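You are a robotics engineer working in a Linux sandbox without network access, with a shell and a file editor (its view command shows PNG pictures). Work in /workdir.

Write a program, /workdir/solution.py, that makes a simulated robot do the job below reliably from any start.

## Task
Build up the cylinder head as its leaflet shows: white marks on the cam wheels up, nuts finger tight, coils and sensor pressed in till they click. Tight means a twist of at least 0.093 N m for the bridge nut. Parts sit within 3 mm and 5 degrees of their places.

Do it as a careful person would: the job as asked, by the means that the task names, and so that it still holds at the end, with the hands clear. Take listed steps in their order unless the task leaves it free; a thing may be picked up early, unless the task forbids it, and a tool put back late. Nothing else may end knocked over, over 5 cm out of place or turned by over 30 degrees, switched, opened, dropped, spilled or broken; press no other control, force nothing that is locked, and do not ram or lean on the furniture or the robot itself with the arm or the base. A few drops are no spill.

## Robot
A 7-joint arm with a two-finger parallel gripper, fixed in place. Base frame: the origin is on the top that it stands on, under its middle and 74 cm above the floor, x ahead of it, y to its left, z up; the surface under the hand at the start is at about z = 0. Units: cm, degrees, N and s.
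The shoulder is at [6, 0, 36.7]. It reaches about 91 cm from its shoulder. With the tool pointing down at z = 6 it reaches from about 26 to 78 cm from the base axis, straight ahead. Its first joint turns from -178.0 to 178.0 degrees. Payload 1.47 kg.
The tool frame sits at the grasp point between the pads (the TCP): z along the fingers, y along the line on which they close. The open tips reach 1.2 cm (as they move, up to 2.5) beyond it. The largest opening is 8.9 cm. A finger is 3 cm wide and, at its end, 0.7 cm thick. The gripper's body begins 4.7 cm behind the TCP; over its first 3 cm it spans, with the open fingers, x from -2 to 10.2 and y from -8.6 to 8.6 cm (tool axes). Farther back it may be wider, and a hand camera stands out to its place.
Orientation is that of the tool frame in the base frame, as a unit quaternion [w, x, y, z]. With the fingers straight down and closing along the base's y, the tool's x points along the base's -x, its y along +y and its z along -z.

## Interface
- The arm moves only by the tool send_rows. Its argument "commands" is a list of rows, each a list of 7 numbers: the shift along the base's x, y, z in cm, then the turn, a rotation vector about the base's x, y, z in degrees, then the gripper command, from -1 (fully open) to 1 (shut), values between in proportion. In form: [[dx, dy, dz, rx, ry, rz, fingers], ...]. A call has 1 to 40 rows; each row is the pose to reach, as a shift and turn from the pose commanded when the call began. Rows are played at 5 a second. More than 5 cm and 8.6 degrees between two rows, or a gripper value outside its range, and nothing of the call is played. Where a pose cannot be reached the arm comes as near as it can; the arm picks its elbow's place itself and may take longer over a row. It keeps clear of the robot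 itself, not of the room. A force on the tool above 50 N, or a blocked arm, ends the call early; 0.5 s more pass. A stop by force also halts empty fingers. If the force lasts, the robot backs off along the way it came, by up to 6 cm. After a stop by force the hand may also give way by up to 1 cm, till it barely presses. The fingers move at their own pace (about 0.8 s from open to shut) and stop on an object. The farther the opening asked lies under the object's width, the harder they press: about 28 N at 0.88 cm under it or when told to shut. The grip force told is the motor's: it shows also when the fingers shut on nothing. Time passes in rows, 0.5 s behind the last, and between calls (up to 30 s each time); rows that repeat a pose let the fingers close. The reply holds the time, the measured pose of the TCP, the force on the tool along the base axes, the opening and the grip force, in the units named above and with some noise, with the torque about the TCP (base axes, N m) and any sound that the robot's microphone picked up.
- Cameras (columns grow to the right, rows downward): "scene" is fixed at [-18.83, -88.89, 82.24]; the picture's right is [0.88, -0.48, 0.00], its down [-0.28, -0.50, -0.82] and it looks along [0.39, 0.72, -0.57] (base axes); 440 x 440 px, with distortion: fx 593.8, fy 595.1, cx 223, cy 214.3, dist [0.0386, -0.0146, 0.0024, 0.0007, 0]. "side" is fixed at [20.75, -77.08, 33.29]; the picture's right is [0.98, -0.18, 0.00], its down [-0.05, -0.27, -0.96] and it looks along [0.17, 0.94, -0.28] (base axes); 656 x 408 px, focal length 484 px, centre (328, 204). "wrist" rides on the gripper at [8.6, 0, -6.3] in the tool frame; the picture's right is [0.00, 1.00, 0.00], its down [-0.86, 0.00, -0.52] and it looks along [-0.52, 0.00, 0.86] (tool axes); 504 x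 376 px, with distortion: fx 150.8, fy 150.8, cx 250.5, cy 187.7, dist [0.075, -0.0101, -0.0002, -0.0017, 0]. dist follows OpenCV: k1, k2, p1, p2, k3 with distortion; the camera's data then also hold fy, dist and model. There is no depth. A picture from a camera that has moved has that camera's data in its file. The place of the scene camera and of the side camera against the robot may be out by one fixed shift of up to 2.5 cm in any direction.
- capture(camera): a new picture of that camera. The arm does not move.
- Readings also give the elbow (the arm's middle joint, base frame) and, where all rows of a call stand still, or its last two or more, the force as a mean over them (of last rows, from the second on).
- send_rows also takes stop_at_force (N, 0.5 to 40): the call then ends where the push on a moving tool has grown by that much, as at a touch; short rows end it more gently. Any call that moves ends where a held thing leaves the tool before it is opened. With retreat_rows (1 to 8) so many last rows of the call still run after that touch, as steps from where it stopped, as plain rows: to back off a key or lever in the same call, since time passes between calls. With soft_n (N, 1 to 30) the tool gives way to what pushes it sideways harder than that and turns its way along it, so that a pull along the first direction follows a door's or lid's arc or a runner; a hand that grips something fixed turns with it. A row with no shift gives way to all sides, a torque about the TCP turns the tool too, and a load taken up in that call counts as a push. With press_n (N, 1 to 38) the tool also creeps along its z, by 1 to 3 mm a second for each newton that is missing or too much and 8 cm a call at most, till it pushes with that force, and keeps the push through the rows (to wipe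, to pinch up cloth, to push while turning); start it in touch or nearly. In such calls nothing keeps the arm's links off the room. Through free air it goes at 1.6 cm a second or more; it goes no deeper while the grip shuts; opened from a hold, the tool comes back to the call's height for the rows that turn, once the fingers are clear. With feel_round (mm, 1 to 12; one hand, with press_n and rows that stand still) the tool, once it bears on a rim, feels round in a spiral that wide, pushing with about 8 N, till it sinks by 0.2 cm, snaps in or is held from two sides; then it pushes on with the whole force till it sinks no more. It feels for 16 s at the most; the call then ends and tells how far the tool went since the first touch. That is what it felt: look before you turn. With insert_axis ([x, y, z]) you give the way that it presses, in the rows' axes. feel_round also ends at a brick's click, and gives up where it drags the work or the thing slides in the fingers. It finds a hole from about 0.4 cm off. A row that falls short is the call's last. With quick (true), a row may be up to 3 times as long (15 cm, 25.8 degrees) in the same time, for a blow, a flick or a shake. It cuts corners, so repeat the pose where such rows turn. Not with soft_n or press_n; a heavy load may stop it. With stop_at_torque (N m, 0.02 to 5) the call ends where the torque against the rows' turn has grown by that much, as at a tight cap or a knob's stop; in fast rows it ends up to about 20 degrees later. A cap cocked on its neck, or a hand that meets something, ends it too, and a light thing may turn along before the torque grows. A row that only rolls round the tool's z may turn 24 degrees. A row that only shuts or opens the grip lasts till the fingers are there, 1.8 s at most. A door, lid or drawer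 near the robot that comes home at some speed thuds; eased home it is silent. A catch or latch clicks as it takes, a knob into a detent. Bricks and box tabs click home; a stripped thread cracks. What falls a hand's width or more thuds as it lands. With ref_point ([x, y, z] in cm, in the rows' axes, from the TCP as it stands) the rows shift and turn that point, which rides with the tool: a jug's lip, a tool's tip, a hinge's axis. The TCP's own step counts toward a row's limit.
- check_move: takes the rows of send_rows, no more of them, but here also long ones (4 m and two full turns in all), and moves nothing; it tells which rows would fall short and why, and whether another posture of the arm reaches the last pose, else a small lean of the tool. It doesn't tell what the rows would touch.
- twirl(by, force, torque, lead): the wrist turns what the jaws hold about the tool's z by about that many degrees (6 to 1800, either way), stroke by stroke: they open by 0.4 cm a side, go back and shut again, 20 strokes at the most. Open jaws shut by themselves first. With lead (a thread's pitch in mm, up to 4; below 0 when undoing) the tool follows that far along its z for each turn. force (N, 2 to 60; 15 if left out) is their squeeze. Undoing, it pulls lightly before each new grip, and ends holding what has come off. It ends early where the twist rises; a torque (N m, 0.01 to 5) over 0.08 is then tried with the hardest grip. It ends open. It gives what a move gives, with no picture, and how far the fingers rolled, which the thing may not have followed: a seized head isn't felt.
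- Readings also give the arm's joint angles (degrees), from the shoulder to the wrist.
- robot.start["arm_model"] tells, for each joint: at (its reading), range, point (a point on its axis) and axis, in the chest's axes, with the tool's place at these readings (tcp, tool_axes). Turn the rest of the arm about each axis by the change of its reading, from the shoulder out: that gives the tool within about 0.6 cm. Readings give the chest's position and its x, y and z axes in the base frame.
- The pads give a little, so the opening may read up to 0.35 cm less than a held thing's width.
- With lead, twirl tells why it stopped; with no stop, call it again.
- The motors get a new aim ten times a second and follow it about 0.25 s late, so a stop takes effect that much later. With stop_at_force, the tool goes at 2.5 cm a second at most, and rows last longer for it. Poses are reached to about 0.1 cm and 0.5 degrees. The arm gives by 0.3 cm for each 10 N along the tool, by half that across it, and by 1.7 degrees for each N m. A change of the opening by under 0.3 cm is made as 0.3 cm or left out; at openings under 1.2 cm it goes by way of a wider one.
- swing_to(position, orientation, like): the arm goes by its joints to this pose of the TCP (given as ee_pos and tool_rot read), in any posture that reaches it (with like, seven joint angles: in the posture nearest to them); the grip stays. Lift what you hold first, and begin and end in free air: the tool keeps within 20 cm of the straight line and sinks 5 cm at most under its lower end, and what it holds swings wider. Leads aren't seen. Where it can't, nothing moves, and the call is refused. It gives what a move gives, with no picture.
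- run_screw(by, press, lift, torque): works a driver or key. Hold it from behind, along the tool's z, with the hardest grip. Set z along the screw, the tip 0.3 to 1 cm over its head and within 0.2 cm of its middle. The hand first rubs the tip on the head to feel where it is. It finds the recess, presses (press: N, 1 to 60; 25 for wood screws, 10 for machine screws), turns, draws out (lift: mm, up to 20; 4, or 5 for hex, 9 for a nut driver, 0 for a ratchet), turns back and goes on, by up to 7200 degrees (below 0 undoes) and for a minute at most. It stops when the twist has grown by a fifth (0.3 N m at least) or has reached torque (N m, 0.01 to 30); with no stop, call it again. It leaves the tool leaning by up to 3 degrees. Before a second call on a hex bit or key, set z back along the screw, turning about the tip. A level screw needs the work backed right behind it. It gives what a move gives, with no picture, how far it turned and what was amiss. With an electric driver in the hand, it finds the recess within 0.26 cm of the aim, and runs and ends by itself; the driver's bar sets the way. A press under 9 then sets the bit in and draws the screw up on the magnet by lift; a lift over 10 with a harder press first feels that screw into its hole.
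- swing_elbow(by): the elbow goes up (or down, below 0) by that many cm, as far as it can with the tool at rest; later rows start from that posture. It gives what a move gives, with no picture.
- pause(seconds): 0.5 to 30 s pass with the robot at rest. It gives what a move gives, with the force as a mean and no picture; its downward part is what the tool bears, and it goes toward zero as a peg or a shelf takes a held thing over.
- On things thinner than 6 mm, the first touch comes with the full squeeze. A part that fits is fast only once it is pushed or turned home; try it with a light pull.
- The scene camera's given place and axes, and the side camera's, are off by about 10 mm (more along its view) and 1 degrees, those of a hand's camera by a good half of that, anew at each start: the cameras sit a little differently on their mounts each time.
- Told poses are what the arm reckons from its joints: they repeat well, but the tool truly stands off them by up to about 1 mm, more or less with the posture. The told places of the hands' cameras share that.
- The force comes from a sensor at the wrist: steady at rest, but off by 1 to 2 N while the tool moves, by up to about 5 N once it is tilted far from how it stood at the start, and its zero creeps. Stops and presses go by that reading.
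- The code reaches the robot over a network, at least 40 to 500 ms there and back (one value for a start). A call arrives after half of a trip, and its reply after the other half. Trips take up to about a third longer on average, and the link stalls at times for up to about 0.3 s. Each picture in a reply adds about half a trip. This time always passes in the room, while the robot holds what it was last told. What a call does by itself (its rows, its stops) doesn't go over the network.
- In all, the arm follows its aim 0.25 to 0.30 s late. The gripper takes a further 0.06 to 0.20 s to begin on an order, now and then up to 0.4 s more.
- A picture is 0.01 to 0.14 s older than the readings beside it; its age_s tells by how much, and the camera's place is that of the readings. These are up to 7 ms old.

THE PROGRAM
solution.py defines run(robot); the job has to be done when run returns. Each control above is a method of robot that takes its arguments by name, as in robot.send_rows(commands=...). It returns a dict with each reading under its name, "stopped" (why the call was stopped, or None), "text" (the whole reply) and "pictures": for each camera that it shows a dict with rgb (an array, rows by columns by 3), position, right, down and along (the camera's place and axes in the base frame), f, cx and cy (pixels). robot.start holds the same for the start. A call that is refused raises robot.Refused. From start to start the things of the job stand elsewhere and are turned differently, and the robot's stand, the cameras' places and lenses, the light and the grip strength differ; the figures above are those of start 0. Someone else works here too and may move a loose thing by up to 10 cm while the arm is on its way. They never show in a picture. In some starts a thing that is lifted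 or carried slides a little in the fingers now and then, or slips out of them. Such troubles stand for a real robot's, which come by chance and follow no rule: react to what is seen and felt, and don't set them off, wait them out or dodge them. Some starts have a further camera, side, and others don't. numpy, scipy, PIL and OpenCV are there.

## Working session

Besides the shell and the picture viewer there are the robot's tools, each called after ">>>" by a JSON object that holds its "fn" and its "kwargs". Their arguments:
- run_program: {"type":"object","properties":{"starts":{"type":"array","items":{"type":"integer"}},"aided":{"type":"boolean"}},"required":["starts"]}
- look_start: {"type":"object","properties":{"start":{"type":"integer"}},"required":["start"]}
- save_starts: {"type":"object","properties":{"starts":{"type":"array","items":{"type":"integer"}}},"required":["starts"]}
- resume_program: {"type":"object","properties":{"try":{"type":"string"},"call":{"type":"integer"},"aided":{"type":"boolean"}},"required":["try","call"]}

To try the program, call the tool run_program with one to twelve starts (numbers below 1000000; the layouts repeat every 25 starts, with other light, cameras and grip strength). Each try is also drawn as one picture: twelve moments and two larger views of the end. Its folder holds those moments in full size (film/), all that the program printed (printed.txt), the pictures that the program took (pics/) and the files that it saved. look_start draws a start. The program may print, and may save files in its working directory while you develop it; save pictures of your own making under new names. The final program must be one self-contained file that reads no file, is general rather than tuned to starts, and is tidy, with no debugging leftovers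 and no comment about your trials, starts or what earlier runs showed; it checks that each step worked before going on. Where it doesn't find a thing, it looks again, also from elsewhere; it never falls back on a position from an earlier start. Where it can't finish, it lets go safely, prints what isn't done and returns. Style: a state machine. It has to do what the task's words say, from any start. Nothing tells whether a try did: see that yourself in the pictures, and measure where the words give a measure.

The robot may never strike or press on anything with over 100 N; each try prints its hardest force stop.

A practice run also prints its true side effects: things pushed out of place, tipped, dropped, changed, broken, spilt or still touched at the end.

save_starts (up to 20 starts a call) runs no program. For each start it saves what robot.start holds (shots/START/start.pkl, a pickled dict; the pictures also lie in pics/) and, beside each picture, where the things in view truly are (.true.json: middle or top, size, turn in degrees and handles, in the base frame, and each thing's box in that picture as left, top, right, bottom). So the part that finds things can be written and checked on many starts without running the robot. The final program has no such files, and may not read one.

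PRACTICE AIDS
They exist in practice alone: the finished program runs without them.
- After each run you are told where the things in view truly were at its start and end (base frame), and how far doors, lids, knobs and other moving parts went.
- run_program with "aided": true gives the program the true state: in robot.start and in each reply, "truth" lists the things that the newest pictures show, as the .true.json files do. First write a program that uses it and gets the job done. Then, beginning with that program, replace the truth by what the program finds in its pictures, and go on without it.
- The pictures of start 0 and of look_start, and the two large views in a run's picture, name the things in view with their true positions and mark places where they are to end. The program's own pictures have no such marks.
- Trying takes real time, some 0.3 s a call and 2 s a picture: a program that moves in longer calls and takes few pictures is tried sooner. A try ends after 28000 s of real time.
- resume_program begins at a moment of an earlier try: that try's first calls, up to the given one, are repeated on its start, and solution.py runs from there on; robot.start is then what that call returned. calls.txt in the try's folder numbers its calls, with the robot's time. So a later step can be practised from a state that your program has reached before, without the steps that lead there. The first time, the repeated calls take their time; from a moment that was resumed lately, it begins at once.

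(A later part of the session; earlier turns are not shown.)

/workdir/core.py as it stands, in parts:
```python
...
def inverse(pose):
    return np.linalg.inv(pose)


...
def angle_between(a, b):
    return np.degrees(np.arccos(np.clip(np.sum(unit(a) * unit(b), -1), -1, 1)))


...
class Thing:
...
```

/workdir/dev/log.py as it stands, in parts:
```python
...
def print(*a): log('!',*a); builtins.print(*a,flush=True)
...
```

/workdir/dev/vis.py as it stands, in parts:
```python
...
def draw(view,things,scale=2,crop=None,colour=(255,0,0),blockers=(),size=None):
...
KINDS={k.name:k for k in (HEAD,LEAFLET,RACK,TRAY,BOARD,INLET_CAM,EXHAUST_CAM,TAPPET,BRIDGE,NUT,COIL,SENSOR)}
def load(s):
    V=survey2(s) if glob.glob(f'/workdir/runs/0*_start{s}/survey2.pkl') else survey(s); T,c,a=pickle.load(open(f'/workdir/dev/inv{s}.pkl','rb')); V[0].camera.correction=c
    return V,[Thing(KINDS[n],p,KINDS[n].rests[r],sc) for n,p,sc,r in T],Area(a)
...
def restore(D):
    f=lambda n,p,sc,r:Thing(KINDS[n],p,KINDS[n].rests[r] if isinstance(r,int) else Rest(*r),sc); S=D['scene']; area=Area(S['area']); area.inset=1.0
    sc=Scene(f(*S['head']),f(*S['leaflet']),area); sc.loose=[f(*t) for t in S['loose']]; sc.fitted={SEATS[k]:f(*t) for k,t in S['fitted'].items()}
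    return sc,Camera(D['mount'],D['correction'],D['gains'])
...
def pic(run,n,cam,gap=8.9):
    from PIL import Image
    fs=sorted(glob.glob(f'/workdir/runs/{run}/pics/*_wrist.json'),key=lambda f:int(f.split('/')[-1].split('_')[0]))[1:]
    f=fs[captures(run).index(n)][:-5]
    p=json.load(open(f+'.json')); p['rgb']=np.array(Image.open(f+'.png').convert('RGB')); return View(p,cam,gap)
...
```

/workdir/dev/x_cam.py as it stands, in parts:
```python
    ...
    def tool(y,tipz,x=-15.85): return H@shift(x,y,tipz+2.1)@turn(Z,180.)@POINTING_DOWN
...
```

```bash
cd /workdir; ls runs/032_start60/pics | sed -n 1,5p; ls runs/032_start60/pics | wc -l; grep -n "capture" runs/032_start60/calls.txt | awk -F: '$1>795 && $1<830' | cut -c1-160; ls runs/032_start60/pics | grep -E "0(79|80|81|82)[0-9]|^(79|80|81|82)[0-9]"; cat dev/vis.py; cat dev/mos.py; cat src/40_view.py
```

```text
000_scene.json
000_scene.png
000_side.json
000_side.png
000_wrist.json
456
800:800 1333.7 s capture
805:805 1342.7 s capture
810:810 1349.9 s capture
814:814 1356.2 s capture
795_wrist.json
795_wrist.png
804_wrist.json
804_wrist.png
812_wrist.json
812_wrist.png
828_wrist.json
828_wrist.png
import sys,pickle,time,json,glob
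sys.path.insert(0,'/workdir'); sys.path.insert(0,'/workdir/dev')
from core import *
import core
from geo import sheet, pk
np.set_printoptions(linewidth=200,suppress=True,precision=2)
core.log=lambda *a:None; core.log_tilt=lambda *a:''
def draw(view,things,scale=2,crop=None,colour=(255,0,0),blockers=(),size=None):
    pts=[]
    for t in things:
        sh=t.kind; eye=apply(inverse(t.pose),view.eye)
        P=np.concatenate([s.edges(eye,0.55*sh.grain)[0] for s in sh.outlines]); P=P[~hidden(eye,P,[s.grown(-.02) for s in sh.solids])]
        P=apply(t.pose,P); P=P[view.sees(P,blockers)]; pts.append(view.pixels(view.local(P)))
    uv=np.concatenate(pts) if pts else np.zeros((0,2)); im=view.rgb; o=np.zeros(2)
    if crop is not None and len(uv):
        mid=(uv.min(0)+uv.max(0))/2; h=int(max(np.ptp(uv,axis=0).max()/2+crop,16)); o=np.round(mid-h).astype(int)
        im=cv2.copyMakeBorder(im,400,400,400,400,0)[o[1]+400:o[1]+400+2*h,o[0]+400:o[0]+400+2*h]
        if size: scale=size/(2*h)
    elif crop is not None: return np.zeros((size or 50,size or 50,3),np.uint8)
    im=np.ascontiguousarray(cv2.resize(im,None,fx=scale,fy=scale,interpolation=cv2.INTER_CUBIC))
    for p in (uv-o+.5)*scale-.5: cv2.circle(im,(int(round(p[0]*4)),int(round(p[1]*4))),4,colour,-1,cv2.LINE_AA,2)
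    return im
def truth(s):
    T={}
    for f in sorted(glob.glob(f'/workdir/shots/{s%25}/pics/*.true.json')):
        for t in json.load(open(f))['things']: T[(t['name'],tuple(t['centre']))]=t
    return list(T.values())

def survey(s):
    f=glob.glob(f'/workdir/runs/0*_start{s}/survey.pkl')[0]; cam=Camera(CAMERA_MOUNT)
    st=pickle.load(open(f'/workdir/shots/{s}/start.pkl','rb'))
    w,x,y,z=st['tool_rot']; T=shift(*st['ee_pos']); T[:3,:3]=Rotation.from_quat([x,y,z,w]).as_matrix()
    cam.mount=inverse(T)@camera_pose(st['pictures']['wrist'])
    V=[View(p,cam,8.9) for p in pickle.load(open(f,'rb'))]; cam.balance(V); return V
PAL=np.array([(90,50,20),(255,220,0),(130,130,130),(-50,-50,0),(-80,-80,60),(125,125,125),(255,0,0),(0,200,255),(0,255,0),(255,120,255)])/255
def false(v): return np.clip(np.einsum('chw,ck->hwk',np.array([v.colours[c] for c in Colour],float),PAL),0,255).astype(np.uint8)
KINDS={k.name:k for k in (HEAD,LEAFLET,RACK,TRAY,BOARD,INLET_CAM,EXHAUST_CAM,TAPPET,BRIDGE,NUT,COIL,SENSOR)}
def load(s):
    V=survey2(s) if glob.glob(f'/workdir/runs/0*_start{s}/survey2.pkl') else survey(s); T,c,a=pickle.load(open(f'/workdir/dev/inv{s}.pkl','rb')); V[0].camera.correction=c
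    return V,[Thing(KINDS[n],p,KINDS[n].rests[r],sc) for n,p,sc,r in T],Area(a)
def mosaic(V,things,area=None,res=.18,z=1.5,marks=(),lim=None):
    lo,hi=(area.hull.min_bound-3,area.hull.max_bound+3) if lim is None else map(np.array,lim)
    xs=np.arange(hi[0],lo[0],-res); ys=np.arange(hi[1],lo[1],-res); P=lattice(xs,ys,z)
    best=np.zeros(len(P)); im=np.zeros((len(P),3)); big=STAND[:1]+STAND[3:]+[t.solids[0] for t in things if t.kind is LEAFLET]
    for v in V:
        d=P-v.eye; w=(-d[:,2]/length(d))**2/length(d); uv=v.pixels(v.local(P)); ok=v.inside(uv); c,r=(uv*ok[:,None]).astype(int).T
        w=w*ok*(length(d)<v.depths(v.hand+big)[r//2,c//2]); m=w>best; best[m]=w[m]
        g=110/np.median(v.rgb[...,1][v.colours[Colour.BENCH]>200]) if (v.colours[Colour.BENCH]>200).any() else 1
        im[m]=sample(v.rgb,uv[m])*g
    im=np.ascontiguousarray(np.clip(im,0,255).reshape(len(xs),len(ys),3).astype(np.uint8))
    px=lambda p:np.stack([(hi[1]-p[...,1])/res,(hi[0]-p[...,0])/res],-1).astype(np.int32)
    if area is not None: cv2.polylines(im,[px(area.hull.points[area.hull.vertices])],True,(0,255,0),1)
    for t in things:
        B=t.kind.balls; pts=(apply(t.pose,B[:,:3])[:,None]+ring(1,0,12)*(B[:,3,None,None]+.3)).reshape(-1,3)
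        cv2.polylines(im,[cv2.convexHull(px(pts))],True,(0,255,255),1); cv2.putText(im,f'{t.kind.name[0]}{t.score*100:.0f}',tuple(px(t.middle)+[8,0]),0,.36,(255,255,0),1)
    for m in marks: cv2.drawMarker(im,tuple(px(np.array(m))),(255,0,0),1,7,1)
    return im
def views_from(D):
    cam=Camera(D['mount']); V=[]
    for d in D['views']:
        p=dict(rgb=d['rgb'],position=d['told'][:3,3],right=d['told'][:3,0],down=d['told'][:3,1],along=d['told'][:3,2],f=d['focal'][0],fy=d['focal'][1],cx=d['centre'][0],cy=d['centre'][1],dist=d['lens'])
        V.append(View(p,cam,d.get('gap',8.9)))
    cam.balance(V[:8]); return V
def survey2(s): return views_from(pickle.load(open(sorted(glob.glob(f'/workdir/runs/0*_start{s}/survey2.pkl'))[-1],'rb')))
def head_truth(s):
    h=[t for t in truth(s) if t['name']=='cylinder head'][0]; return shift(*h['centre'][:2],0)@turn(Z,h['yaw'])@shift(-1.7)
def restore(D):
    f=lambda n,p,sc,r:Thing(KINDS[n],p,KINDS[n].rests[r] if isinstance(r,int) else Rest(*r),sc); S=D['scene']; area=Area(S['area']); area.inset=1.0
    sc=Scene(f(*S['head']),f(*S['leaflet']),area); sc.loose=[f(*t) for t in S['loose']]; sc.fitted={SEATS[k]:f(*t) for k,t in S['fitted'].items()}
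    return sc,Camera(D['mount'],D['correction'],D['gains'])
def unpack(d,cam):
    p=dict(rgb=d['rgb'],position=d['told'][:3,3],right=d['told'][:3,0],down=d['told'][:3,1],along=d['told'][:3,2],f=d['focal'][0],fy=d['focal'][1],cx=d['centre'][0],cy=d['centre'][1],dist=d['lens'])
    return View(p,cam,d.get('gap',8.9))
def captures(run): return [int(l.split()[0]) for l in open(f'/workdir/runs/{run}/calls.txt') if l.split()[-1]=='capture']
def pic(run,n,cam,gap=8.9):
    from PIL import Image
    fs=sorted(glob.glob(f'/workdir/runs/{run}/pics/*_wrist.json'),key=lambda f:int(f.split('/')[-1].split('_')[0]))[1:]
    f=fs[captures(run).index(n)][:-5]
    p=json.load(open(f+'.json')); p['rgb']=np.array(Image.open(f+'.png').convert('RGB')); return View(p,cam,gap)
def kth(run,k,cam,gap=8.9):
    from PIL import Image
    fs=sorted(glob.glob(f'/workdir/runs/{run}/pics/*_wrist.json'),key=lambda f:int(f.split('/')[-1].split('_')[0]))[1:]
    f=fs[k][:-5]; p=json.load(open(f+'.json')); p['rgb']=np.array(Image.open(f+'.png').convert('RGB')); return View(p,cam,gap)
from ba import *
def mosaic(cs,z,x0=-25,y0=-85,w=125,h=175,res=0.2,mode='near'):
    a,b=np.meshgrid(x0+np.arange(int(w/res))*res,y0+np.arange(int(h/res))*res,indexing='ij')
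    P=np.dstack([a,b,np.full_like(a,z)]).reshape(-1,3); best=np.full(a.shape,1e9); out=np.zeros(a.shape+(3,),np.uint8)
    for c in cs:
        Q=(P-c['position'])@Rc(c).T; n=Q[:,:2]/np.maximum(Q[:,2:],1e-3); r2=(n**2).sum(1); k=c['dist']
        uv=(n*(1+k[0]*r2+k[1]*r2*r2)[:,None]*c['f']+[c['cx'],c['cy']]); uv[(r2>5)|(Q[:,2]<1)]=-10
        uv=uv.reshape(*a.shape,2).astype(np.float32)
        m=cv2.remap(handmask(),uv[...,0],uv[...,1],cv2.INTER_LINEAR)>250
        im=cv2.remap(c['rgb'],uv[...,0],uv[...,1],cv2.INTER_CUBIC)
        d=np.hypot(a-c['position'][0],b-c['position'][1]); s=m&(d<best); best[s]=d[s]; out[s]=im[s]
    return out
import warnings; warnings.simplefilter('ignore')
EX=np.array([1.,0,0]);EY=np.array([0,1.,0]);EZ=np.array([0,0,1.])
def med(cs,o,X,Y,w,h,res):
    A=[]
    for c in cs:
        a,b=np.meshgrid(np.arange(int(w/res))*res,np.arange(int(h/res))*res); P=np.array(o)+a[...,None]*X+b[...,None]*Y
        Q=(P-c['position'])@Rc(c).T; ok=(Q[...,2]>1)&((Q[...,0]**2+Q[...,1]**2)<5*Q[...,2]**2)
        im=rectify(c,o,X,Y,w,h,res).astype(np.float32); d=dict(c); d['rgb']=handmask(); m=rectify(d,o,X,Y,w,h,res)
        im[(m<250)|~ok]=np.nan; A.append(im)
    return np.nan_to_num(np.nanmedian(A,0)).astype(np.uint8)


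# ---------------------------------------------------------------------------------------------------------
# Pictures of the wrist camera
# ---------------------------------------------------------------------------------------------------------

BENCH_COLOUR = np.array([1.27, 1.0, 0.79])


@dataclass
class Camera:
    """The wrist camera's told place on the tool, what that is off by, and the gains that take out its colour cast."""
    mount: np.ndarray
    correction: np.ndarray = field(default_factory=shift)
    gains: np.ndarray = field(default_factory=lambda: np.ones(3))

    def balance(self, views):
        colours = np.concatenate([view.rgb[:210:2, 100:400:2].reshape(-1, 3) for view in views]).astype(float)
        self.gains = np.ones(3)
        for _ in range(2):
            red, _, blue = (colours * self.gains).T
            bench = np.median(colours[(red - blue) / (red + blue + 10) > 0.15], 0)
            self.gains = BENCH_COLOUR * bench[1] / bench


def camera_pose(picture):
    pose = shift(*picture["position"])
    pose[:3, :3] = Rotation.from_matrix(np.array([picture[axis] for axis in ("right", "down", "along")]).T).as_matrix()
    return pose


def sample(image, pixels):
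    flat = pixels.reshape(-1, 2).astype(np.float32)
    rows = np.resize(flat, (len(flat) // 1024 + 1, 1024, 2))
    values = cv2.remap(image, rows, None, cv2.INTER_LINEAR, borderMode=cv2.BORDER_REPLICATE)
    return values.reshape(-1, *image.shape[2:])[:len(flat)].reshape(pixels.shape[:-1] + image.shape[2:])


def ramp(values, low, high):
    return np.clip((values - low) / (high - low), 0, 1)


def colour_maps(rgb, gains):
    """For each Colour, how surely each pixel shows it (0 to 255)."""
    red, green, blue = np.moveaxis(np.minimum(rgb * gains, 255 * gains.min()).astype(np.float32), -1, 0)
    red = np.where(rgb[..., 0] > 248, np.maximum(red, 1.75 * green - 0.75 * blue), red)
    warmth, redness = (red - blue) / (red + blue + 16), (red - green) / (red + green + 16)
    greenness, yellowness = (green - np.maximum(red, blue)) / (green + 16), (green - blue) / (red + 16)
    wooden = ramp(warmth, 0.07, 0.13) * ramp(warmth, 0.5, 0.4)
    pine_hue = ramp(cv2.blur(red - green, (3, 3)) / cv2.blur(red - blue, (3, 3)).clip(1), 0.52, 0.47)
    bare = wooden * (1 - pine_hue)
    level = np.median(green[bare > 0.7]) if (bare > 0.7).sum() > 2000 else 100.0
    nearby = (cv2.blur(bare * green, (31, 31)) + 0.03 * level) / (cv2.blur(bare, (31, 31)) + 0.03)
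    pine = wooden * pine_hue * ramp(green / level, 0.6, 0.9)
    grey = ramp(warmth, 0.12, 0.06) * ramp(warmth, -0.3, -0.2) * ramp(greenness, 0.2, 0.1)
    maps = {Colour.BENCH: wooden - pine, Colour.PINE: pine, Colour.GREY: grey,
            Colour.DARK: ramp(red / nearby, 0.85, 0.55),
            Colour.DULL: grey * ramp(green / nearby, 1.15, 0.8),
            Colour.WHITE: grey * ramp(green / level, 1.1, 1.45),
            Colour.RED: ramp(redness, 0.25, 0.38) * ramp(yellowness, 0.2, 0.12),
            Colour.BLUE: ramp(warmth, -0.15, -0.28), Colour.GREEN: ramp(greenness, 0.08, 0.18),
            Colour.ORANGE: ramp(warmth, 0.26, 0.36) * ramp(redness, 0.13, 0.18) * ramp(red / nearby, 0.6, 0.9)}
    return {colour: (255 * shown).astype(np.uint8) for colour, shown in maps.items()}


@lru_cache(maxsize=None)
def pixel_rays(size, focal, centre, lens):
    """Unit rays, in the camera's frame, through every second pixel."""
    rows, columns = product(np.arange(0.5, size[0], 2), np.arange(0.5, size[1], 2))
    matrix = np.array([[focal[0], 0, centre[0]], [0, focal[1], centre[1]], [0, 0, 1]])
    flat = cv2.undistortPoints(np.stack([columns, rows], -1)[:, None], matrix, np.array(lens))[:, 0]
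    return unit(np.c_[flat, np.ones(len(flat))])


class View:
    """One picture, with the place that it was taken from and the hand that shows in it."""

    def __init__(self, picture, camera, gap):
        self.camera, self.rgb, self.told = camera, np.asarray(picture["rgb"]), camera_pose(picture)
        self.focal = np.array([picture["f"], picture.get("fy", picture["f"])])
        self.centre = np.array([picture["cx"], picture["cy"]])
        self.lens = np.array(picture.get("dist", np.zeros(5)), float)
        self.tool = self.told @ inverse(camera.mount)
        self.hand = placed(finger_solids(round(gap, 1)) + PALM[:1], self.tool)

    @property
    def pose(self):
        return self.told @ self.camera.correction

    @property
    def eye(self):
        return self.pose[:3, 3]

    def local(self, points):
        return (points - self.eye) @ self.pose[:3, :3]

    def pixels(self, local):
        """Where points of the camera's frame show; those out of its sight land far outside the picture."""
        x, y = np.moveaxis(local[..., :2] / np.maximum(local[..., 2:], 1e-3), -1, 0)
        k1, k2, p1, p2, k3 = self.lens
        square = np.minimum(x * x + y * y, 4.5)
        radial = 1 + square * (k1 + square * (k2 + square * k3))
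        bent = [x * radial + 2 * p1 * x * y + p2 * (square + 2 * x * x), y * radial + 2 * p2 * x * y + p1 * (square + 2 * y * y)]
        return np.where(square[..., None] < 4.5, np.stack(bent, -1) * self.focal + self.centre, -99.0)

    def inside(self, pixels, border=2):
        return ((pixels >= border) & (pixels < np.array(self.rgb.shape[1::-1]) - 1 - border)).all(-1)

    def sees(self, points, solids=()):
        return self.inside(self.pixels(self.local(points))) & ~hidden(self.eye, points, [*self.hand, *solids])

    @cached_property
    def colours(self):
        return colour_maps(self.rgb, self.camera.gains)

    def depths(self, solids):
        """For every second pixel, how far away the nearest of the solids is."""
        rays = pixel_rays(*(tuple(v) for v in (self.rgb.shape[:2], self.focal, self.centre, self.lens))) @ self.pose[:3, :3].T
        depths = np.full(len(rays), np.inf)
        for solid in solids:
            way = solid.pose[:3, 3] - self.eye
            beside = way @ way - solid.half @ solid.half
            near = np.flatnonzero(rays @ way > np.sqrt(beside)) if beside > 0 else slice(None)
            depths[near] = np.minimum(depths[near], solid.entry(self.eye, rays[near]))
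        return depths.reshape((self.rgb.shape[0] + 1) // 2, -1).astype(np.float32)
```

```bash
cd /workdir/dev; export OMP_NUM_THREADS=1; cat > g1.py <<'E'
from vis import *
from PIL import Image
run='032_start60'; ims=[]
for n in (800,805,810,814):
    D=pickle.load(open(f'/workdir/runs/{run}/hand{n}.pkl','rb')); sc,cam=restore(D)
    v=pic(run,n,cam,D['gap']); t=Thing(KINDS[D['kind']],v.tool@inverse(D['grip']))
    ims.append(draw(v,[t],scale=1.6))
    print(n,D['gap'],D['grip'][:3,3],angle_between(v.tool[:3,2],-Z))
Image.fromarray(np.vstack([np.hstack(ims[:2]),np.hstack(ims[2:])])).save('/workdir/v/a.png')
E
python3 g1.py; cat ../runs/032_start60/calls.txt | sed -n 796,830p
```

```text
800 3.73 [-1.61 -0.18  1.49] 34.75091429741881
805 3.12 [-1.61 -0.18  1.49] 34.18586661684187
810 3.08 [-1.61 -0.18  1.49] 33.277036699010736
814 3.08 [-1.61 -0.18  1.49] 33.57663708251285
796 1327.5 s pause
797 1330.1 s send_rows
798 1332.0 s send_rows
799 1333.3 s pause
800 1333.7 s capture
801 1336.2 s send_rows
802 1338.0 s send_rows
803 1340.9 s send_rows
804 1342.3 s pause
805 1342.7 s capture
806 1345.1 s swing_to
807 1347.9 s swing_to
808 1348.2 s check_move
809 1349.5 s pause
810 1349.9 s capture
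811 1352.4 s send_rows
812 1354.6 s send_rows
813 1355.9 s pause
814 1356.2 s capture
815 1357.6 s send_rows
816 1359.0 s pause
817 1360.2 s send_rows
818 1361.6 s pause
819 1362.7 s send_rows
820 1364.0 s pause
821 1367.0 s send_rows
822 1368.9 s pause
823 1370.5 s send_rows
824 1372.4 s send_rows
825 1374.2 s send_rows
826 1374.7 s check_move
827 1375.8 s send_rows
828 1377.9 s send_rows
829 1380.1 s swing_to
830 1381.4 s pause
```

View /workdir/v/a.png

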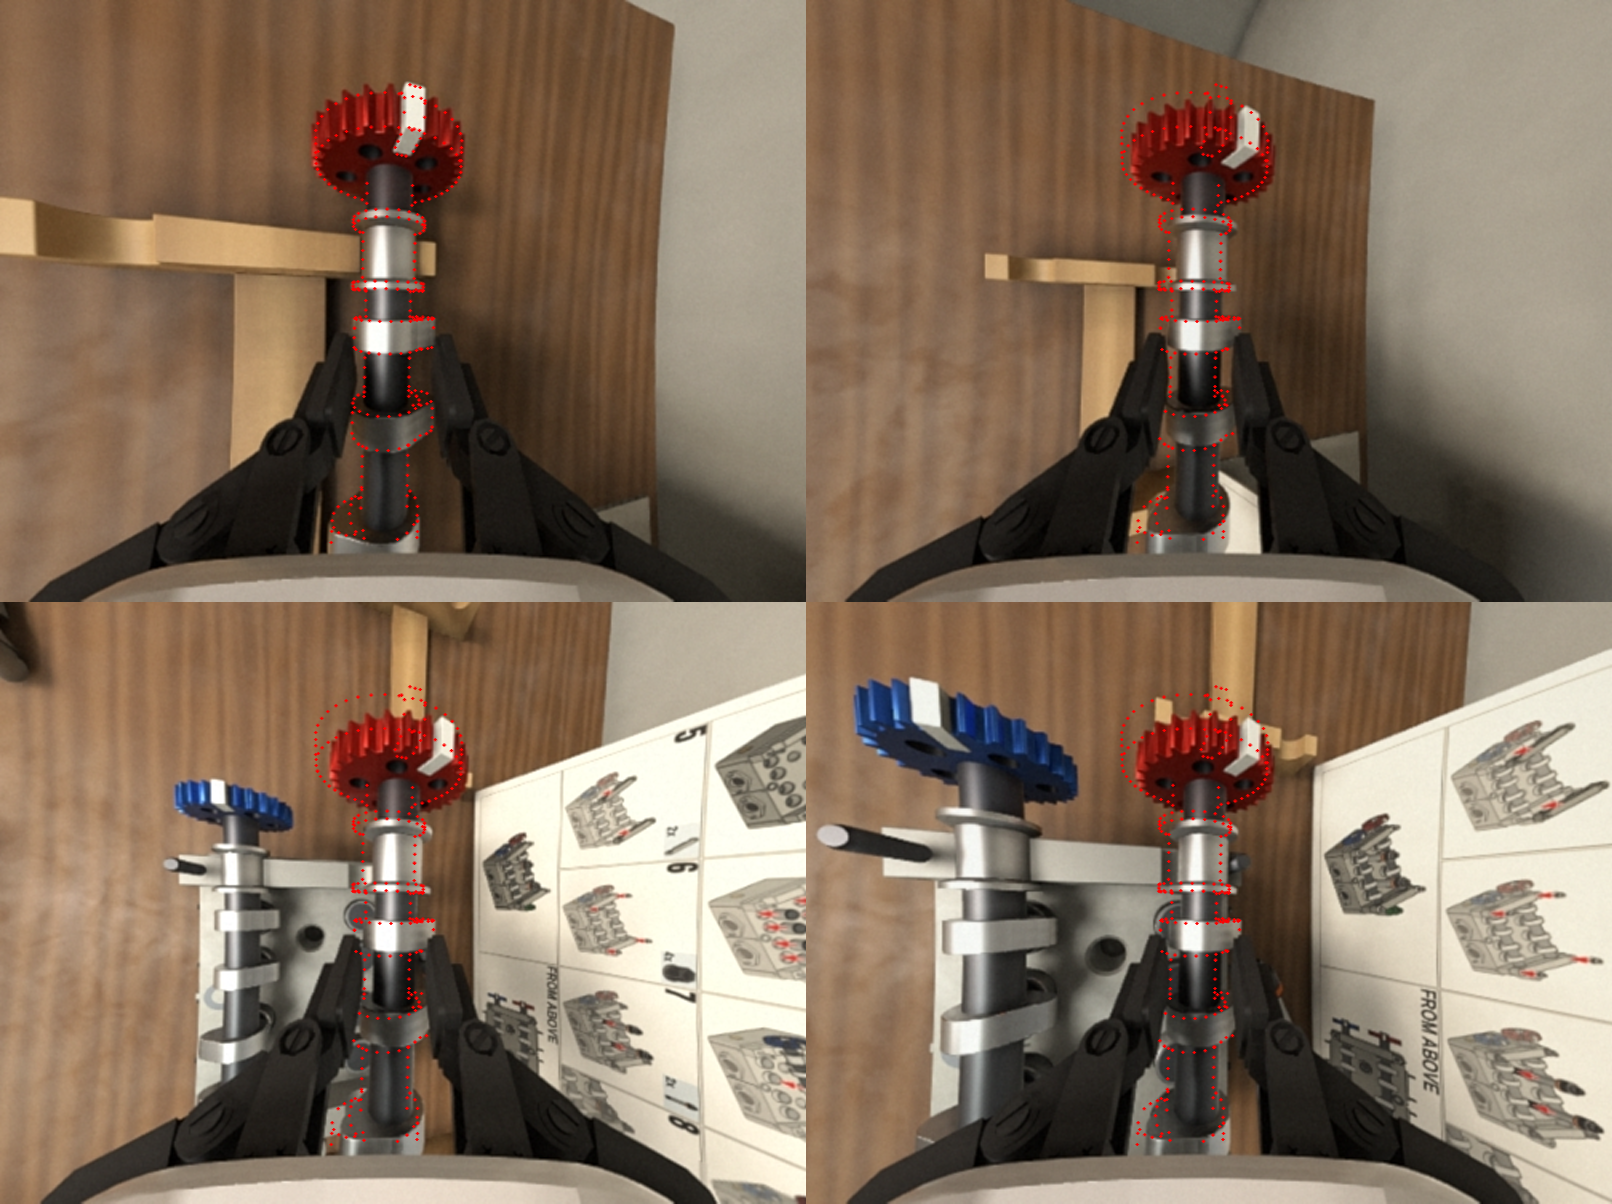

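```bash
cd /workdir; for s in 61 62 63 64 65 66 67; do echo "== $s"; grep -n -E '^!|stopped|refused' runs/032_start$s/log.txt | cut -c1-200; done
```

```text
== 61
13:    refused swing_to it found no way there; nothing moved
55:    refused swing_to it found no way there; nothing moved
157:    stopped send_rows 576 stopped in row 5: the held thing left the tool; the commanded pose is now the measured one [58.0 -27.4 16.15] 0.00
158:! pick: the arm was stopped: stopped in row 5: the held thing left the tool; the commanded pose is now the measured one
176:    stopped send_rows 660 stopped in row 1: the held thing left the tool; the commanded pose is now the measured one [50.2 -28.5 7.26] 0.00
177:! pick: the arm was stopped: stopped in row 1: the held thing left the tool; the commanded pose is now the measured one
272:  pressed {'feel_round': 5} 0.13 [-0.24 -0.29] [0.40 -0.70 -0.10] stopped in row 6: it sank and bears again, or is held from two sides; the commanded pose is now the measured one
304:  down [0.01 -0.00 0.10] stopped in row 12: the force on the tool changed by as much as was asked; the commanded pose now lies on the row's line, as far along as the tool got
336:    refused swing_to it found no way there; nothing moved
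337:    refused swing_to it found no way there; nothing moved
364:    stopped send_rows 1333 stopped in row 10: the torque grew by the amount asked; the commanded pose is now the measured one [17.65 16.91 14.52] 1.33
413:    stopped send_rows 1511 stopped in row 10: the torque grew by the amount asked; the commanded pose is now the measured one [31.4 -1.63 14.72] 1.29
455:    stopped send_rows 1657 stopped in row 23: the torque grew by the amount asked; the commanded pose is now the measured one [30.8 17.30 14.68] 1.29
489:    refused swing_to it found no way there; nothing moved
490:    refused swing_to it found no way there; nothing moved
491:    refused swing_to it found no way there; nothing moved
535:    stopped send_rows 1983 stopped in row 7: the torque grew by the amount asked; the commanded pose is now the measured one [17.83 -1.41 15.02] 1.29
597:! insert: the coil did not go in
631:  down [-0.02 -0.06 0.09] stopped in row 13: the force on the tool changed by as much as was asked; the commanded pose now lies on the row's line, as far along as the tool got
666:! The cylinder head is built up.
== 62
122:  pressed {'feel_round': 5} -0.05 [0.15 -0.15] [1.00 -0.70 1.90] stopped in row 6: it sank and bears again, or is held from two sides; the commanded pose is now the measured one
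138:    refused swing_to it found no way there; nothing moved
145:  pressed {'feel_round': 5} 0.79 [0.28 -0.16] [0.00 -1.10 3.20] stopped in row 6: it sank and bears again, or is held from two sides; the commanded pose is now the measured one
146:! insert: the tappet did not go in
156:  pressed {'feel_round': 5} -0.51 [-0.02 -0.36] [0.00 0.30 2.60] stopped in row 6: it sank and bears again, or is held from two sides; the commanded pose is now the measured one
176:    stopped send_rows 606 stopped in row 3: the force on the tool passed its limit at 95 N (the readings are from after the stop); the commanded pose is now the measured one [32.5 25.4 11.54] 2.81
177:! insert: the arm was stopped: stopped in row 3: the force on the tool passed its limit at 95 N (the readings are from after the stop); the commanded pose is now the measured one
183:  down [-0.01 0.04 0.19] stopped in row 11: the force on the tool changed by as much as was asked; the commanded pose now lies on the row's line, as far along as the tool got
204:  down [0.07 -0.02 0.14] stopped in row 11: the force on the tool changed by as much as was asked; the commanded pose now lies on the row's line, as far along as the tool got
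234:    refused swing_to it found no way there; nothing moved
290:  pressed {'feel_round': 5} 0.31 [-0.23 -0.21] [1.40 1.20 -0.90] stopped in row 6: it sank and bears again, or is held from two sides; the commanded pose is now the measured one
356:    stopped send_rows 1238 stopped in row 7: the torque grew by the amount asked; the commanded pose is now the measured one [21.4 39.5 14.60] 1.29
417:    stopped send_rows 1471 stopped in row 13: the torque grew by the amount asked; the commanded pose is now the measured one [34.6 20.6 14.54] 1.29
489:    stopped send_rows 1765 stopped in row 4: the torque grew by the amount asked; the commanded pose is now the measured one [34.6 39.6 14.54] 1.33
519:  down [-0.01 0.07 0.06] stopped in row 12: the force on the tool changed by as much as was asked; the commanded pose now lies on the row's line, as far along as the tool got
549:    stopped send_rows 1979 stopped in row 23: the torque grew by the amount asked; the commanded pose is now the measured one [21.4 20.6 14.71] 1.33
611:  down [-0.00 -0.07 0.06] stopped in row 13: the force on the tool changed by as much as was asked; the commanded pose now lies on the row's line, as far along as the tool got
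617:! pick: the coil is not where it was
635:    refused swing_to it found no way there; nothing moved
664:  down [0.01 0.07 0.10] stopped in row 12: the force on the tool changed by as much as was asked; the commanded pose now lies on the row's line, as far along as the tool got
693:! The cylinder head is built up.
== 63
3:! survey: the head could not be measured
145:    stopped send_rows 569 stopped in row 6: the force on the tool passed its limit at 50 N (the readings are from after the stop); the commanded pose is now the measured one [23.8 -16.58 9.54] 2.7
146:  pressed {} -0.20 [0.02 0.02] [-1.10 -0.10 0.10] stopped in row 6: the force on the tool passed its limit at 50 N (the readings are from after the stop); the commanded pose is now the measured on
157:! pick: the tappet is not where it was
251:  pressed {'feel_round': 5} 0.14 [0.02 -0.15] [-1.90 0.60 1.80] stopped in row 6: it sank and bears again, or is held from two sides; the commanded pose is now the measured one
279:! drag: the bridge was drawn out, to be gripped
295:! drag: the bridge was drawn out, to be gripped
337:    refused swing_to it found no way there; nothing moved
338:    refused swing_to it found no way there; nothing moved
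339:    refused swing_to it found no way there; nothing moved
384:    stopped send_rows 1429 stopped in row 6: the torque grew by the amount asked; the commanded pose is now the measured one [21.4 -0.39 14.49] 1.28
427:! start_nut: the nut's thread did not take
454:    stopped send_rows 1730 stopped in row 23: the torque grew by the amount asked; the commanded pose is now the measured one [34.5 -19.49 14.56] 1.28
512:    stopped send_rows 1962 stopped in row 14: the torque grew by the amount asked; the commanded pose is now the measured one [34.5 -0.55 14.61] 1.33
566:    stopped send_rows 2168 stopped in row 16: the torque grew by the amount asked; the commanded pose is now the measured one [21.4 -19.49 14.56] 1.28
629:  down [-0.01 0.04 0.10] stopped in row 11: the force on the tool changed by as much as was asked; the commanded pose now lies on the row's line, as far along as the tool got
645:  pressed {'feel_round': 5} 0.23 [-0.25 -0.27] [-2.60 0.90 1.30] stopped in row 6: it sank and bears again, or is held from two sides; the commanded pose is now the measured one
669:  down [0.00 -0.03 0.03] stopped in row 13: the force on the tool changed by as much as was asked; the commanded pose now lies on the row's line, as far along as the tool got
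685:  pressed {'feel_round': 5} -0.27 [-0.12 0.38] [-2.00 2.10 1.00] stopped in row 6: it sank and bears again, or is held from two sides; the commanded pose is now the measured one
712:! The cylinder head is built up.
== 64
157:    refused swing_to it found no way there; nothing moved
158:    refused swing_to it found no way there; nothing moved
229:  pressed {'feel_round': 5} 0.43 [-0.31 -0.28] [-0.40 0.80 -0.90] stopped in row 6: it sank and bears again, or is held from two sides; the commanded pose is now the measured one
295:    stopped send_rows 1025 stopped in row 10: the torque grew by the amount asked; the commanded pose is now the measured one [20.8 40.1 14.57] 1.33
359:    stopped send_rows 1283 stopped in row 8: the torque grew by the amount asked; the commanded pose is now the measured one [34.4 21.4 14.57] 1.28
425:    stopped send_rows 1548 stopped in row 5: the torque grew by the amount asked; the commanded pose is now the measured one [33.9 40.6 14.46] 1.28
481:    stopped send_rows 1753 stopped in row 23: the torque grew by the amount asked; the commanded pose is now the measured one [21.0 21.0 14.47] 1.28
528:    refused swing_to it found no way there; nothing moved
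529:    refused swing_to it found no way there; nothing moved
530:    refused swing_to it found no way there; nothing moved
561:  down [-0.01 0.05 0.01] stopped in row 13: the force on the tool changed by as much as was asked; the commanded pose now lies on the row's line, as far along as the tool got
590:! The cylinder head is built up.
== 65
93:    stopped send_rows 373 stopped in row 4: the held thing left the tool; the commanded pose is now the measured one [42.1 -0.75 7.87] 0.00
94:! pick: the arm was stopped: stopped in row 4: the held thing left the tool; the commanded pose is now the measured one
155:    refused swing_to it found no way there; nothing moved
317:    stopped send_rows 1171 stopped in row 23: the torque grew by the amount asked; the commanded pose is now the measured one [17.89 22.0 14.48] 1.27
373:    stopped send_rows 1380 stopped in row 23: the torque grew by the amount asked; the commanded pose is now the measured one [34.0 5.23 14.55] 1.27
427:    stopped send_rows 1588 stopped in row 20: the torque grew by the amount asked; the commanded pose is now the measured one [30.9 23.9 14.53] 1.33
462:    refused swing_to it found no way there; nothing moved
463:    refused swing_to it found no way there; nothing moved
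490:    stopped send_rows 1825 stopped in row 16: the torque grew by the amount asked; the commanded pose is now the measured one [20.9 3.09 14.61] 1.27
525:    refused swing_to it found no way there; nothing moved
526:    refused swing_to it found no way there; nothing moved
527:    refused swing_to it found no way there; nothing moved
558:  down [-0.01 -0.05 0.37] stopped in row 10: the force on the tool changed by as much as was asked; the commanded pose now lies on the row's line, as far along as the tool got
602:  pressed {'feel_round': 5} -0.19 [-0.12 0.42] [-0.60 2.40 0.00] stopped in row 6: it sank and bears again, or is held from two sides; the commanded pose is now the measured one
617:! The cylinder head is built up.
== 66
173:! drag: the inlet camshaft was drawn out, to be gripped
246:  pressed {'feel_round': 5} 0.02 [-0.15 -0.24] [-0.80 -0.90 -1.50] stopped in row 6: it sank and bears again, or is held from two sides; the commanded pose is now the measured one
270:  pressed {'feel_round': 5} 0.05 [0.03 -0.12] [-3.00 0.40 0.20] stopped in row 6: it sank and bears again, or is held from two sides; the commanded pose is now the measured one
308:    stopped send_rows 1088 stopped in row 23: the torque grew by the amount asked; the commanded pose is now the measured one [40.9 23.4 14.64] 1.27
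345:    refused swing_to it found no way there; nothing moved
346:    refused swing_to it found no way there; nothing moved
373:    stopped send_rows 1330 stopped in row 12: the torque grew by the amount asked; the commanded pose is now the measured one [21.0 11.44 14.63] 1.27
426:    stopped send_rows 1533 stopped in row 10: the torque grew by the amount asked; the commanded pose is now the measured one [40.0 10.14 14.61] 1.32
452:    refused swing_to it found no way there; nothing moved
473:    stopped send_rows 1703 stopped in row 23: the torque grew by the amount asked; the commanded pose is now the measured one [21.9 24.6 14.59] 1.27
569:! pick: the sensor is not where it was
606:! The cylinder head is built up.
== 67
161:    stopped send_rows 587 stopped in row 6: the force on the tool passed its limit at 91 N (the readings are from after the stop); the commanded pose is now the measured one [32.3 4.39 9.58] 2.77
162:  pressed {} -0.08 [-0.01 -0.02] [0.80 -0.20 0.40] stopped in row 6: the force on the tool passed its limit at 91 N (the readings are from after the stop); the commanded pose is now the measured o
261:! drag: the bridge was drawn out, to be gripped
306:! insert: the nut did not go in
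315:! insert: the nut did not go in
324:! insert: the nut did not go in
367:    stopped send_rows 1319 stopped in row 23: the torque grew by the amount asked; the commanded pose is now the measured one [21.3 19.62 14.54] 1.29
426:    stopped send_rows 1554 stopped in row 6: the torque grew by the amount asked; the commanded pose is now the measured one [34.6 0.64 14.59] 1.29
458:! insert: the nut did not go in
482:    stopped send_rows 1745 stopped in row 19: the torque grew by the amount asked; the commanded pose is now the measured one [34.3 19.33 14.93] 1.33
510:    refused swing_to it found no way there; nothing moved
511:    refused swing_to it found no way there; nothing moved
512:    refused swing_to it found no way there; nothing moved
539:    stopped send_rows 1951 stopped in row 10: the torque grew by the amount asked; the commanded pose is now the measured one [21.4 0.59 14.54] 1.33
557:! pick: the coil has something in the fingers' way
575:    refused swing_to it found no way there; nothing moved
576:    refused swing_to it found no way there; nothing moved
605:  down [-0.00 -0.01 0.02] stopped in row 13: the force on the tool changed by as much as was asked; the commanded pose now lies on the row's line, as far along as the tool got
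641:    refused swing_to it found no way there; nothing moved
642:    refused swing_to it found no way there; nothing moved
662:! The cylinder head is built up.
```

```bash
cd /workdir; sed -n 126,210p runs/032_start62/log.txt | cut -c1-170; echo ======; sed -n 292,345p runs/032_start67/log.txt | cut -c1-170
```

```text
  head 0.47 [-0.05 0.05 0.02] T[0.01 -0.02 0.05]t0
  check 2 0.53 [-0.03 -0.01 0.02] 0.00 T[0.01 -0.02 -0.00]t0
READ_MARKS #476 t731 cpu45 m211
CHOOSE #476 t731 cpu45 m211
  plan 6 tappet [21.4 0.08 2.30]  2.37 w 2.80 lean 0 0
PICK #476 t731 cpu47 m211
  confirm 0.70 0.98 [21.7 0.05 2.30] [0.36 -0.03 0.00] T[-0.22 -0.05 -0.00]t0
  confirm 0.69 0.99 [21.4 0.03 2.30] [-0.36 -0.02 0.00] T[0.14 -0.03 -0.00]t0
  shut 2.81 2.80 [-0.04 -0.03 0.10] [0.70 0.20 1.50]
  hand ref 498 0.89 0.87 [0.24 0.01 -0.19] 1.16 2.81 T[0.32 -0.12 0.17]t0
CARRY #501 t770 cpu47 m211
  hand now 503 0.91 0.91 [0.19 0.00 -0.16] 1.48 2.81 T[0.33 -0.03 0.16]t0
    refused swing_to it found no way there; nothing moved
INSERT #510 t784 cpu48 m211
  hand now 512 0.80 0.77 [0.21 0.01 -0.29] -3.26 2.81 T[0.09 0.28 0.14]t0
  hand now 516 0.84 0.80 [0.19 0.00 -0.27] -3.21 2.81 T[0.04 0.25 0.09]t0
  head 0.54 [-0.01 0.01 0.06] T[0.01 -0.02 0.05]t0
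  lowered True 0.78 [0.70 -0.20 0.80] 2.81
  pressed {} 0.79 [0.05 0.08] [-0.30 -1.90 9.00] None
  pressed {'feel_round': 5} 0.79 [0.28 -0.16] [0.00 -1.10 3.20] stopped in row 6: it sank and bears again, or is held from two sides; the commanded pose is now the measur
! insert: the tappet did not go in
RECOVER #525 t808 cpu48 m211
CARRY #529 t815 cpu48 m211
  hand now 531 0.79 0.77 [0.20 0.01 -0.31] -2.83 2.81 T[0.12 0.36 0.17]t1
INSERT #533 t817 cpu48 m211
  hand now 535 0.77 0.71 [0.22 0.01 -0.33] -2.58 2.81 T[0.10 0.28 0.19]t1
  hand now 539 0.79 0.74 [0.23 0.01 -0.33] -2.50 2.81 T[0.05 0.34 0.15]t1
  head 0.54 [-0.01 0.01 0.05] T[0.01 -0.02 0.05]t0
  lowered True 0.79 [0.70 0.10 1.50] 2.81
  pressed {} 0.79 [0.05 -0.00] [-0.20 -1.70 8.70] None
  pressed {'feel_round': 5} -0.51 [-0.02 -0.36] [0.00 0.30 2.60] stopped in row 6: it sank and bears again, or is held from two sides; the commanded pose is now the measu
CHECK #551 t848 cpu48 m211
  head 0.69 [-0.01 0.01 -0.04] T[0.01 -0.02 0.05]t0
  check 1 0.88 [0.08 0.04 -0.13] 0.00 T[0.01 -0.02 -0.00]t0
  head 0.42 [0.01 0.04 0.07] T[0.01 -0.02 0.05]t0
  check 2 0.62 [0.09 0.02 0.00] 0.00 T[0.01 -0.02 -0.00]t0
READ_MARKS #572 t882 cpu48 m211
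CHOOSE #572 t882 cpu48 m211
  plan 7 tappet [14.76 -5.53 1.30]  4.22 w 2.80 lean 30 30
PICK #572 t882 cpu49 m211
  confirm 0.88 0.90 [14.78 -5.50 1.30] [0.03 0.03 0.00] T[-0.08 0.00 0.00]t0
  confirm 0.77 0.72 [14.72 -5.50 1.30] [-0.06 0.00 0.00] T[-0.02 -0.00 0.00]t0
  shut 2.81 2.80 [-0.04 -0.05 0.01] [0.70 -0.10 1.30]
  hand ref 591 0.41 0.44 [-0.08 -0.04 0.30] 10.59 2.81 T[-0.13 -0.07 -0.12]t0
CARRY #594 t915 cpu50 m211
  hand now 596 0.45 0.51 [0.06 0.03 -0.16] 15.74 2.81 T[-0.07 -0.06 -0.07]t0
INSERT #599 t921 cpu50 m211
  hand now 601 0.58 0.92 [-0.28 0.07 0.13] 21.13 2.81 T[0.08 -0.12 -0.09]t0
  hand now 605 0.50 0.64 [-0.01 0.01 0.42] -7.83 2.81 T[-0.07 -0.39 -0.13]t0
  head 0.57 [-0.02 0.04 0.04] T[0.01 -0.02 0.05]t0
    stopped send_rows 606 stopped in row 3: the force on the tool passed its limit at 95 N (the readings are from after the stop); the commanded pose is now the measured 
! insert: the arm was stopped: stopped in row 3: the force on the tool passed its limit at 95 N (the readings are from after the stop); the commanded pose is now the meas
RECOVER #606 t930 cpu50 m211
CARRY #609 t937 cpu50 m211
  hand now 611 0.56 0.49 [-0.32 0.03 0.59] -11.85 2.81 T[-0.07 -0.29 -0.18]t0
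SET_DOWN #614 t943 cpu50 m211
  hand now 618 0.29 0.45 [-0.23 -0.02 0.67] -8.25 2.81 T[-0.00 -0.01 -0.40]t69
  down [-0.01 0.04 0.19] stopped in row 11: the force on the tool changed by as much as was asked; the commanded pose now lies on the row's line, as far along as the tool
CHOOSE #628 t964 cpu50 m211
SEARCH #628 t964 cpu50 m211
  scene 5 tap:0.82 coi:0.77 cam:0.61 inl:0.64 exh:0.65 sen:0.69 coi:0.75 bri:0.73 tap:0.61 nut:0.81
CHOOSE #645 t988 cpu51 m211
EXAMINE #645 t988 cpu51 m211
  ends 0.06 0.06
  first 90.00 0.52 [-0.33 0.01 0.10]
  ends 0.03 0.08
  examined tappet 5 tilt 90.00 score 0.44 [2.06 43.0 1.40] T[-0.06 0.04 -0.00]t90
CHOOSE #687 t1068 cpu53 m211
  plan 7 tappet [2.06 43.0 1.40] STAGE t0 h0.0 6.10 w 2.80 lean 30 60
PICK #687 t1068 cpu54 m211
  confirm 0.49 0.08 [1.97 42.9 1.40] [-0.09 -0.03 0.00] T[0.03 0.07 -0.00]t90
  confirm 0.49 0.04 [2.00 43.0 1.40] [0.03 0.05 0.00] T[-0.00 0.02 -0.00]t90
  shut 2.81 2.80 [-0.01 -0.01 0.02] [1.20 -0.20 1.60]
  hand ref 706 0.59 0.61 [-0.04 0.00 0.03] 1.92 2.81 T[0.03 0.07 -0.07]t90
CARRY #709 t1102 cpu54 m211
  hand now 711 0.49 0.62 [0.01 0.02 -0.01] 2.23 2.81 T[0.05 0.07 -0.04]t90
SET_DOWN #715 t1113 cpu54 m211
  hand now 719 0.85 0.89 [-0.17 0.01 0.24] 11.62 2.81 T[-0.07 -0.09 -0.13]t1
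  down [0.07 -0.02 0.14] stopped in row 11: the force on the tool changed by as much as was asked; the commanded pose now lies on the row's line, as far along as the tool
CHOOSE #729 t1135 cpu54 m211
  plan 7 tappet [1.94 43.6 1.30]  1.24 w 2.80 lean 0 0
PICK #729 t1135 cpu55 m211
  confirm 0.78 0.97 [1.95 43.5 1.30] [0.01 -0.05 0.00] T[-0.05 -0.04 0.00]t0
  confirm 0.78 0.99 [1.90 43.4 1.30] [-0.05 -0.09 0.00] T[-0.00 0.05 0.00]t0
  shut 2.81 2.80 [-0.01 0.02 -0.03] [1.90 0.40 1.00]
======
CHOOSE #1052 t1440 cpu68 m207
  plan 12 nut [43.7 18.77 0.68]  1.58 w 1.40 lean 0 0
PICK #1052 t1440 cpu68 m207
  confirm 0.83 0.95 [43.6 18.81 0.68] [-0.09 0.04 0.00] T[-0.01 -0.11 0.02]t0
  confirm 0.76 0.87 [43.6 18.71 0.68] [0.03 -0.10 0.00] T[-0.04 -0.01 0.02]t0
  shut 1.33 1.40 [-0.01 0.01 -0.04] [0.10 0.60 0.20]
  hand ref 1071 0.63 0.63 [0.09 0.01 -0.07] 2.61 1.33 T[-0.12 -0.27 -0.34]t0
CARRY #1074 t1469 cpu68 m207
  hand now 1076 0.75 0.78 [0.28 0.01 -0.24] 5.47 1.33 T[-0.11 -0.28 -0.41]t0
INSERT #1078 t1473 cpu68 m207
  hand now 1080 0.67 0.65 [0.17 0.02 -0.10] 5.46 1.33 T[0.19 -0.07 -0.38]t0
  hand now 1084 0.68 0.71 [0.16 0.01 -0.12] 3.33 1.33 T[0.17 -0.10 -0.40]t0
  head 0.70 [-0.04 -0.12 -0.05] T[-0.13 0.05 0.05]t0
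  lowered True 0.50 [0.10 0.80 -0.30] 1.33
! insert: the nut did not go in
RECOVER #1091 t1485 cpu69 m207
CARRY #1095 t1490 cpu69 m207
  hand now 1097 0.67 0.64 [0.20 0.02 -0.13] 5.88 1.33 T[0.26 -0.05 -0.38]t0
INSERT #1099 t1492 cpu69 m207
  hand now 1101 0.67 0.66 [0.21 0.02 -0.14] 5.88 1.33 T[0.26 -0.05 -0.38]t0
  hand now 1105 0.65 0.68 [0.13 0.02 -0.08] 3.78 1.33 T[0.19 -0.08 -0.38]t0
  head 0.70 [-0.03 -0.15 -0.07] T[-0.13 0.05 0.05]t0
  lowered True 0.45 [0.00 0.60 -0.20] 1.29
! insert: the nut did not go in
RECOVER #1112 t1504 cpu69 m207
CARRY #1116 t1509 cpu69 m207
  hand now 1118 0.62 0.70 [-0.14 -0.01 0.36] -1.03 1.29 T[0.10 -0.01 -0.49]t1
INSERT #1120 t1511 cpu69 m207
  hand now 1122 0.58 0.68 [0.28 0.00 -0.02] 3.89 1.29 T[0.15 -0.05 -0.48]t0
  hand now 1126 0.50 0.70 [0.20 0.01 0.06] 3.97 1.29 T[0.06 -0.03 -0.50]t0
  head 0.70 [-0.01 -0.13 -0.04] T[-0.03 0.05 0.05]t0
  lowered True 0.51 [-2.70 3.70 -0.30] 1.29
! insert: the nut did not go in
RECOVER #1133 t1523 cpu69 m207
CARRY #1137 t1527 cpu69 m207
  hand now 1139 0.40 0.66 [-0.03 -0.02 0.45] -0.63 1.29 T[-0.08 0.01 -0.60]t0
SET_DOWN #1141 t1531 cpu69 m207
  hand now 1145 0.71 0.69 [0.03 0.03 -0.03] 1.49 1.29 T[-0.02 -0.04 -0.09]t0
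  down [0.00 -0.00 0.04] None
CHOOSE #1155 t1550 cpu69 m207
SEARCH #1155 t1550 cpu69 m207
  scene 5 tap:0.88 coi:0.85 cam:0.58 inl:1.00 exh:1.00 sen:0.77 coi:0.79 bri:1.00 tap:1.00 nut:0.82
CHOOSE #1172 t1569 cpu70 m207
EXAMINE #1172 t1569 cpu70 m207
  first 180.00 0.79 [-0.04 -0.08 0.00]
  examined nut 5 tilt 0.00 score 0.70 [11.74 44.2 0.68] T[-0.04 0.00 0.02]t0
CHOOSE #1214 t1644 cpu71 m207
  plan 12 nut [11.74 44.2 0.68]  1.57 w 1.40 lean 0 0
PICK #1214 t1644 cpu72 m207
  confirm 0.79 0.98 [11.71 44.2 0.68] [-0.03 0.02 0.00] T[-0.01 -0.02 0.02]t0
  confirm 0.79 1.00 [11.75 44.2 0.68] [0.05 -0.04 0.00] T[-0.05 0.02 0.02]t0
  shut 1.33 1.40 [0.03 -0.04 0.01] [0.20 0.50 -0.40]
  hand ref 1234 0.60 0.57 [0.38 0.01 -0.37] 4.99 1.33 T[-0.01 -0.06 -0.12]t0
CARRY #1237 t1676 cpu72 m207
```

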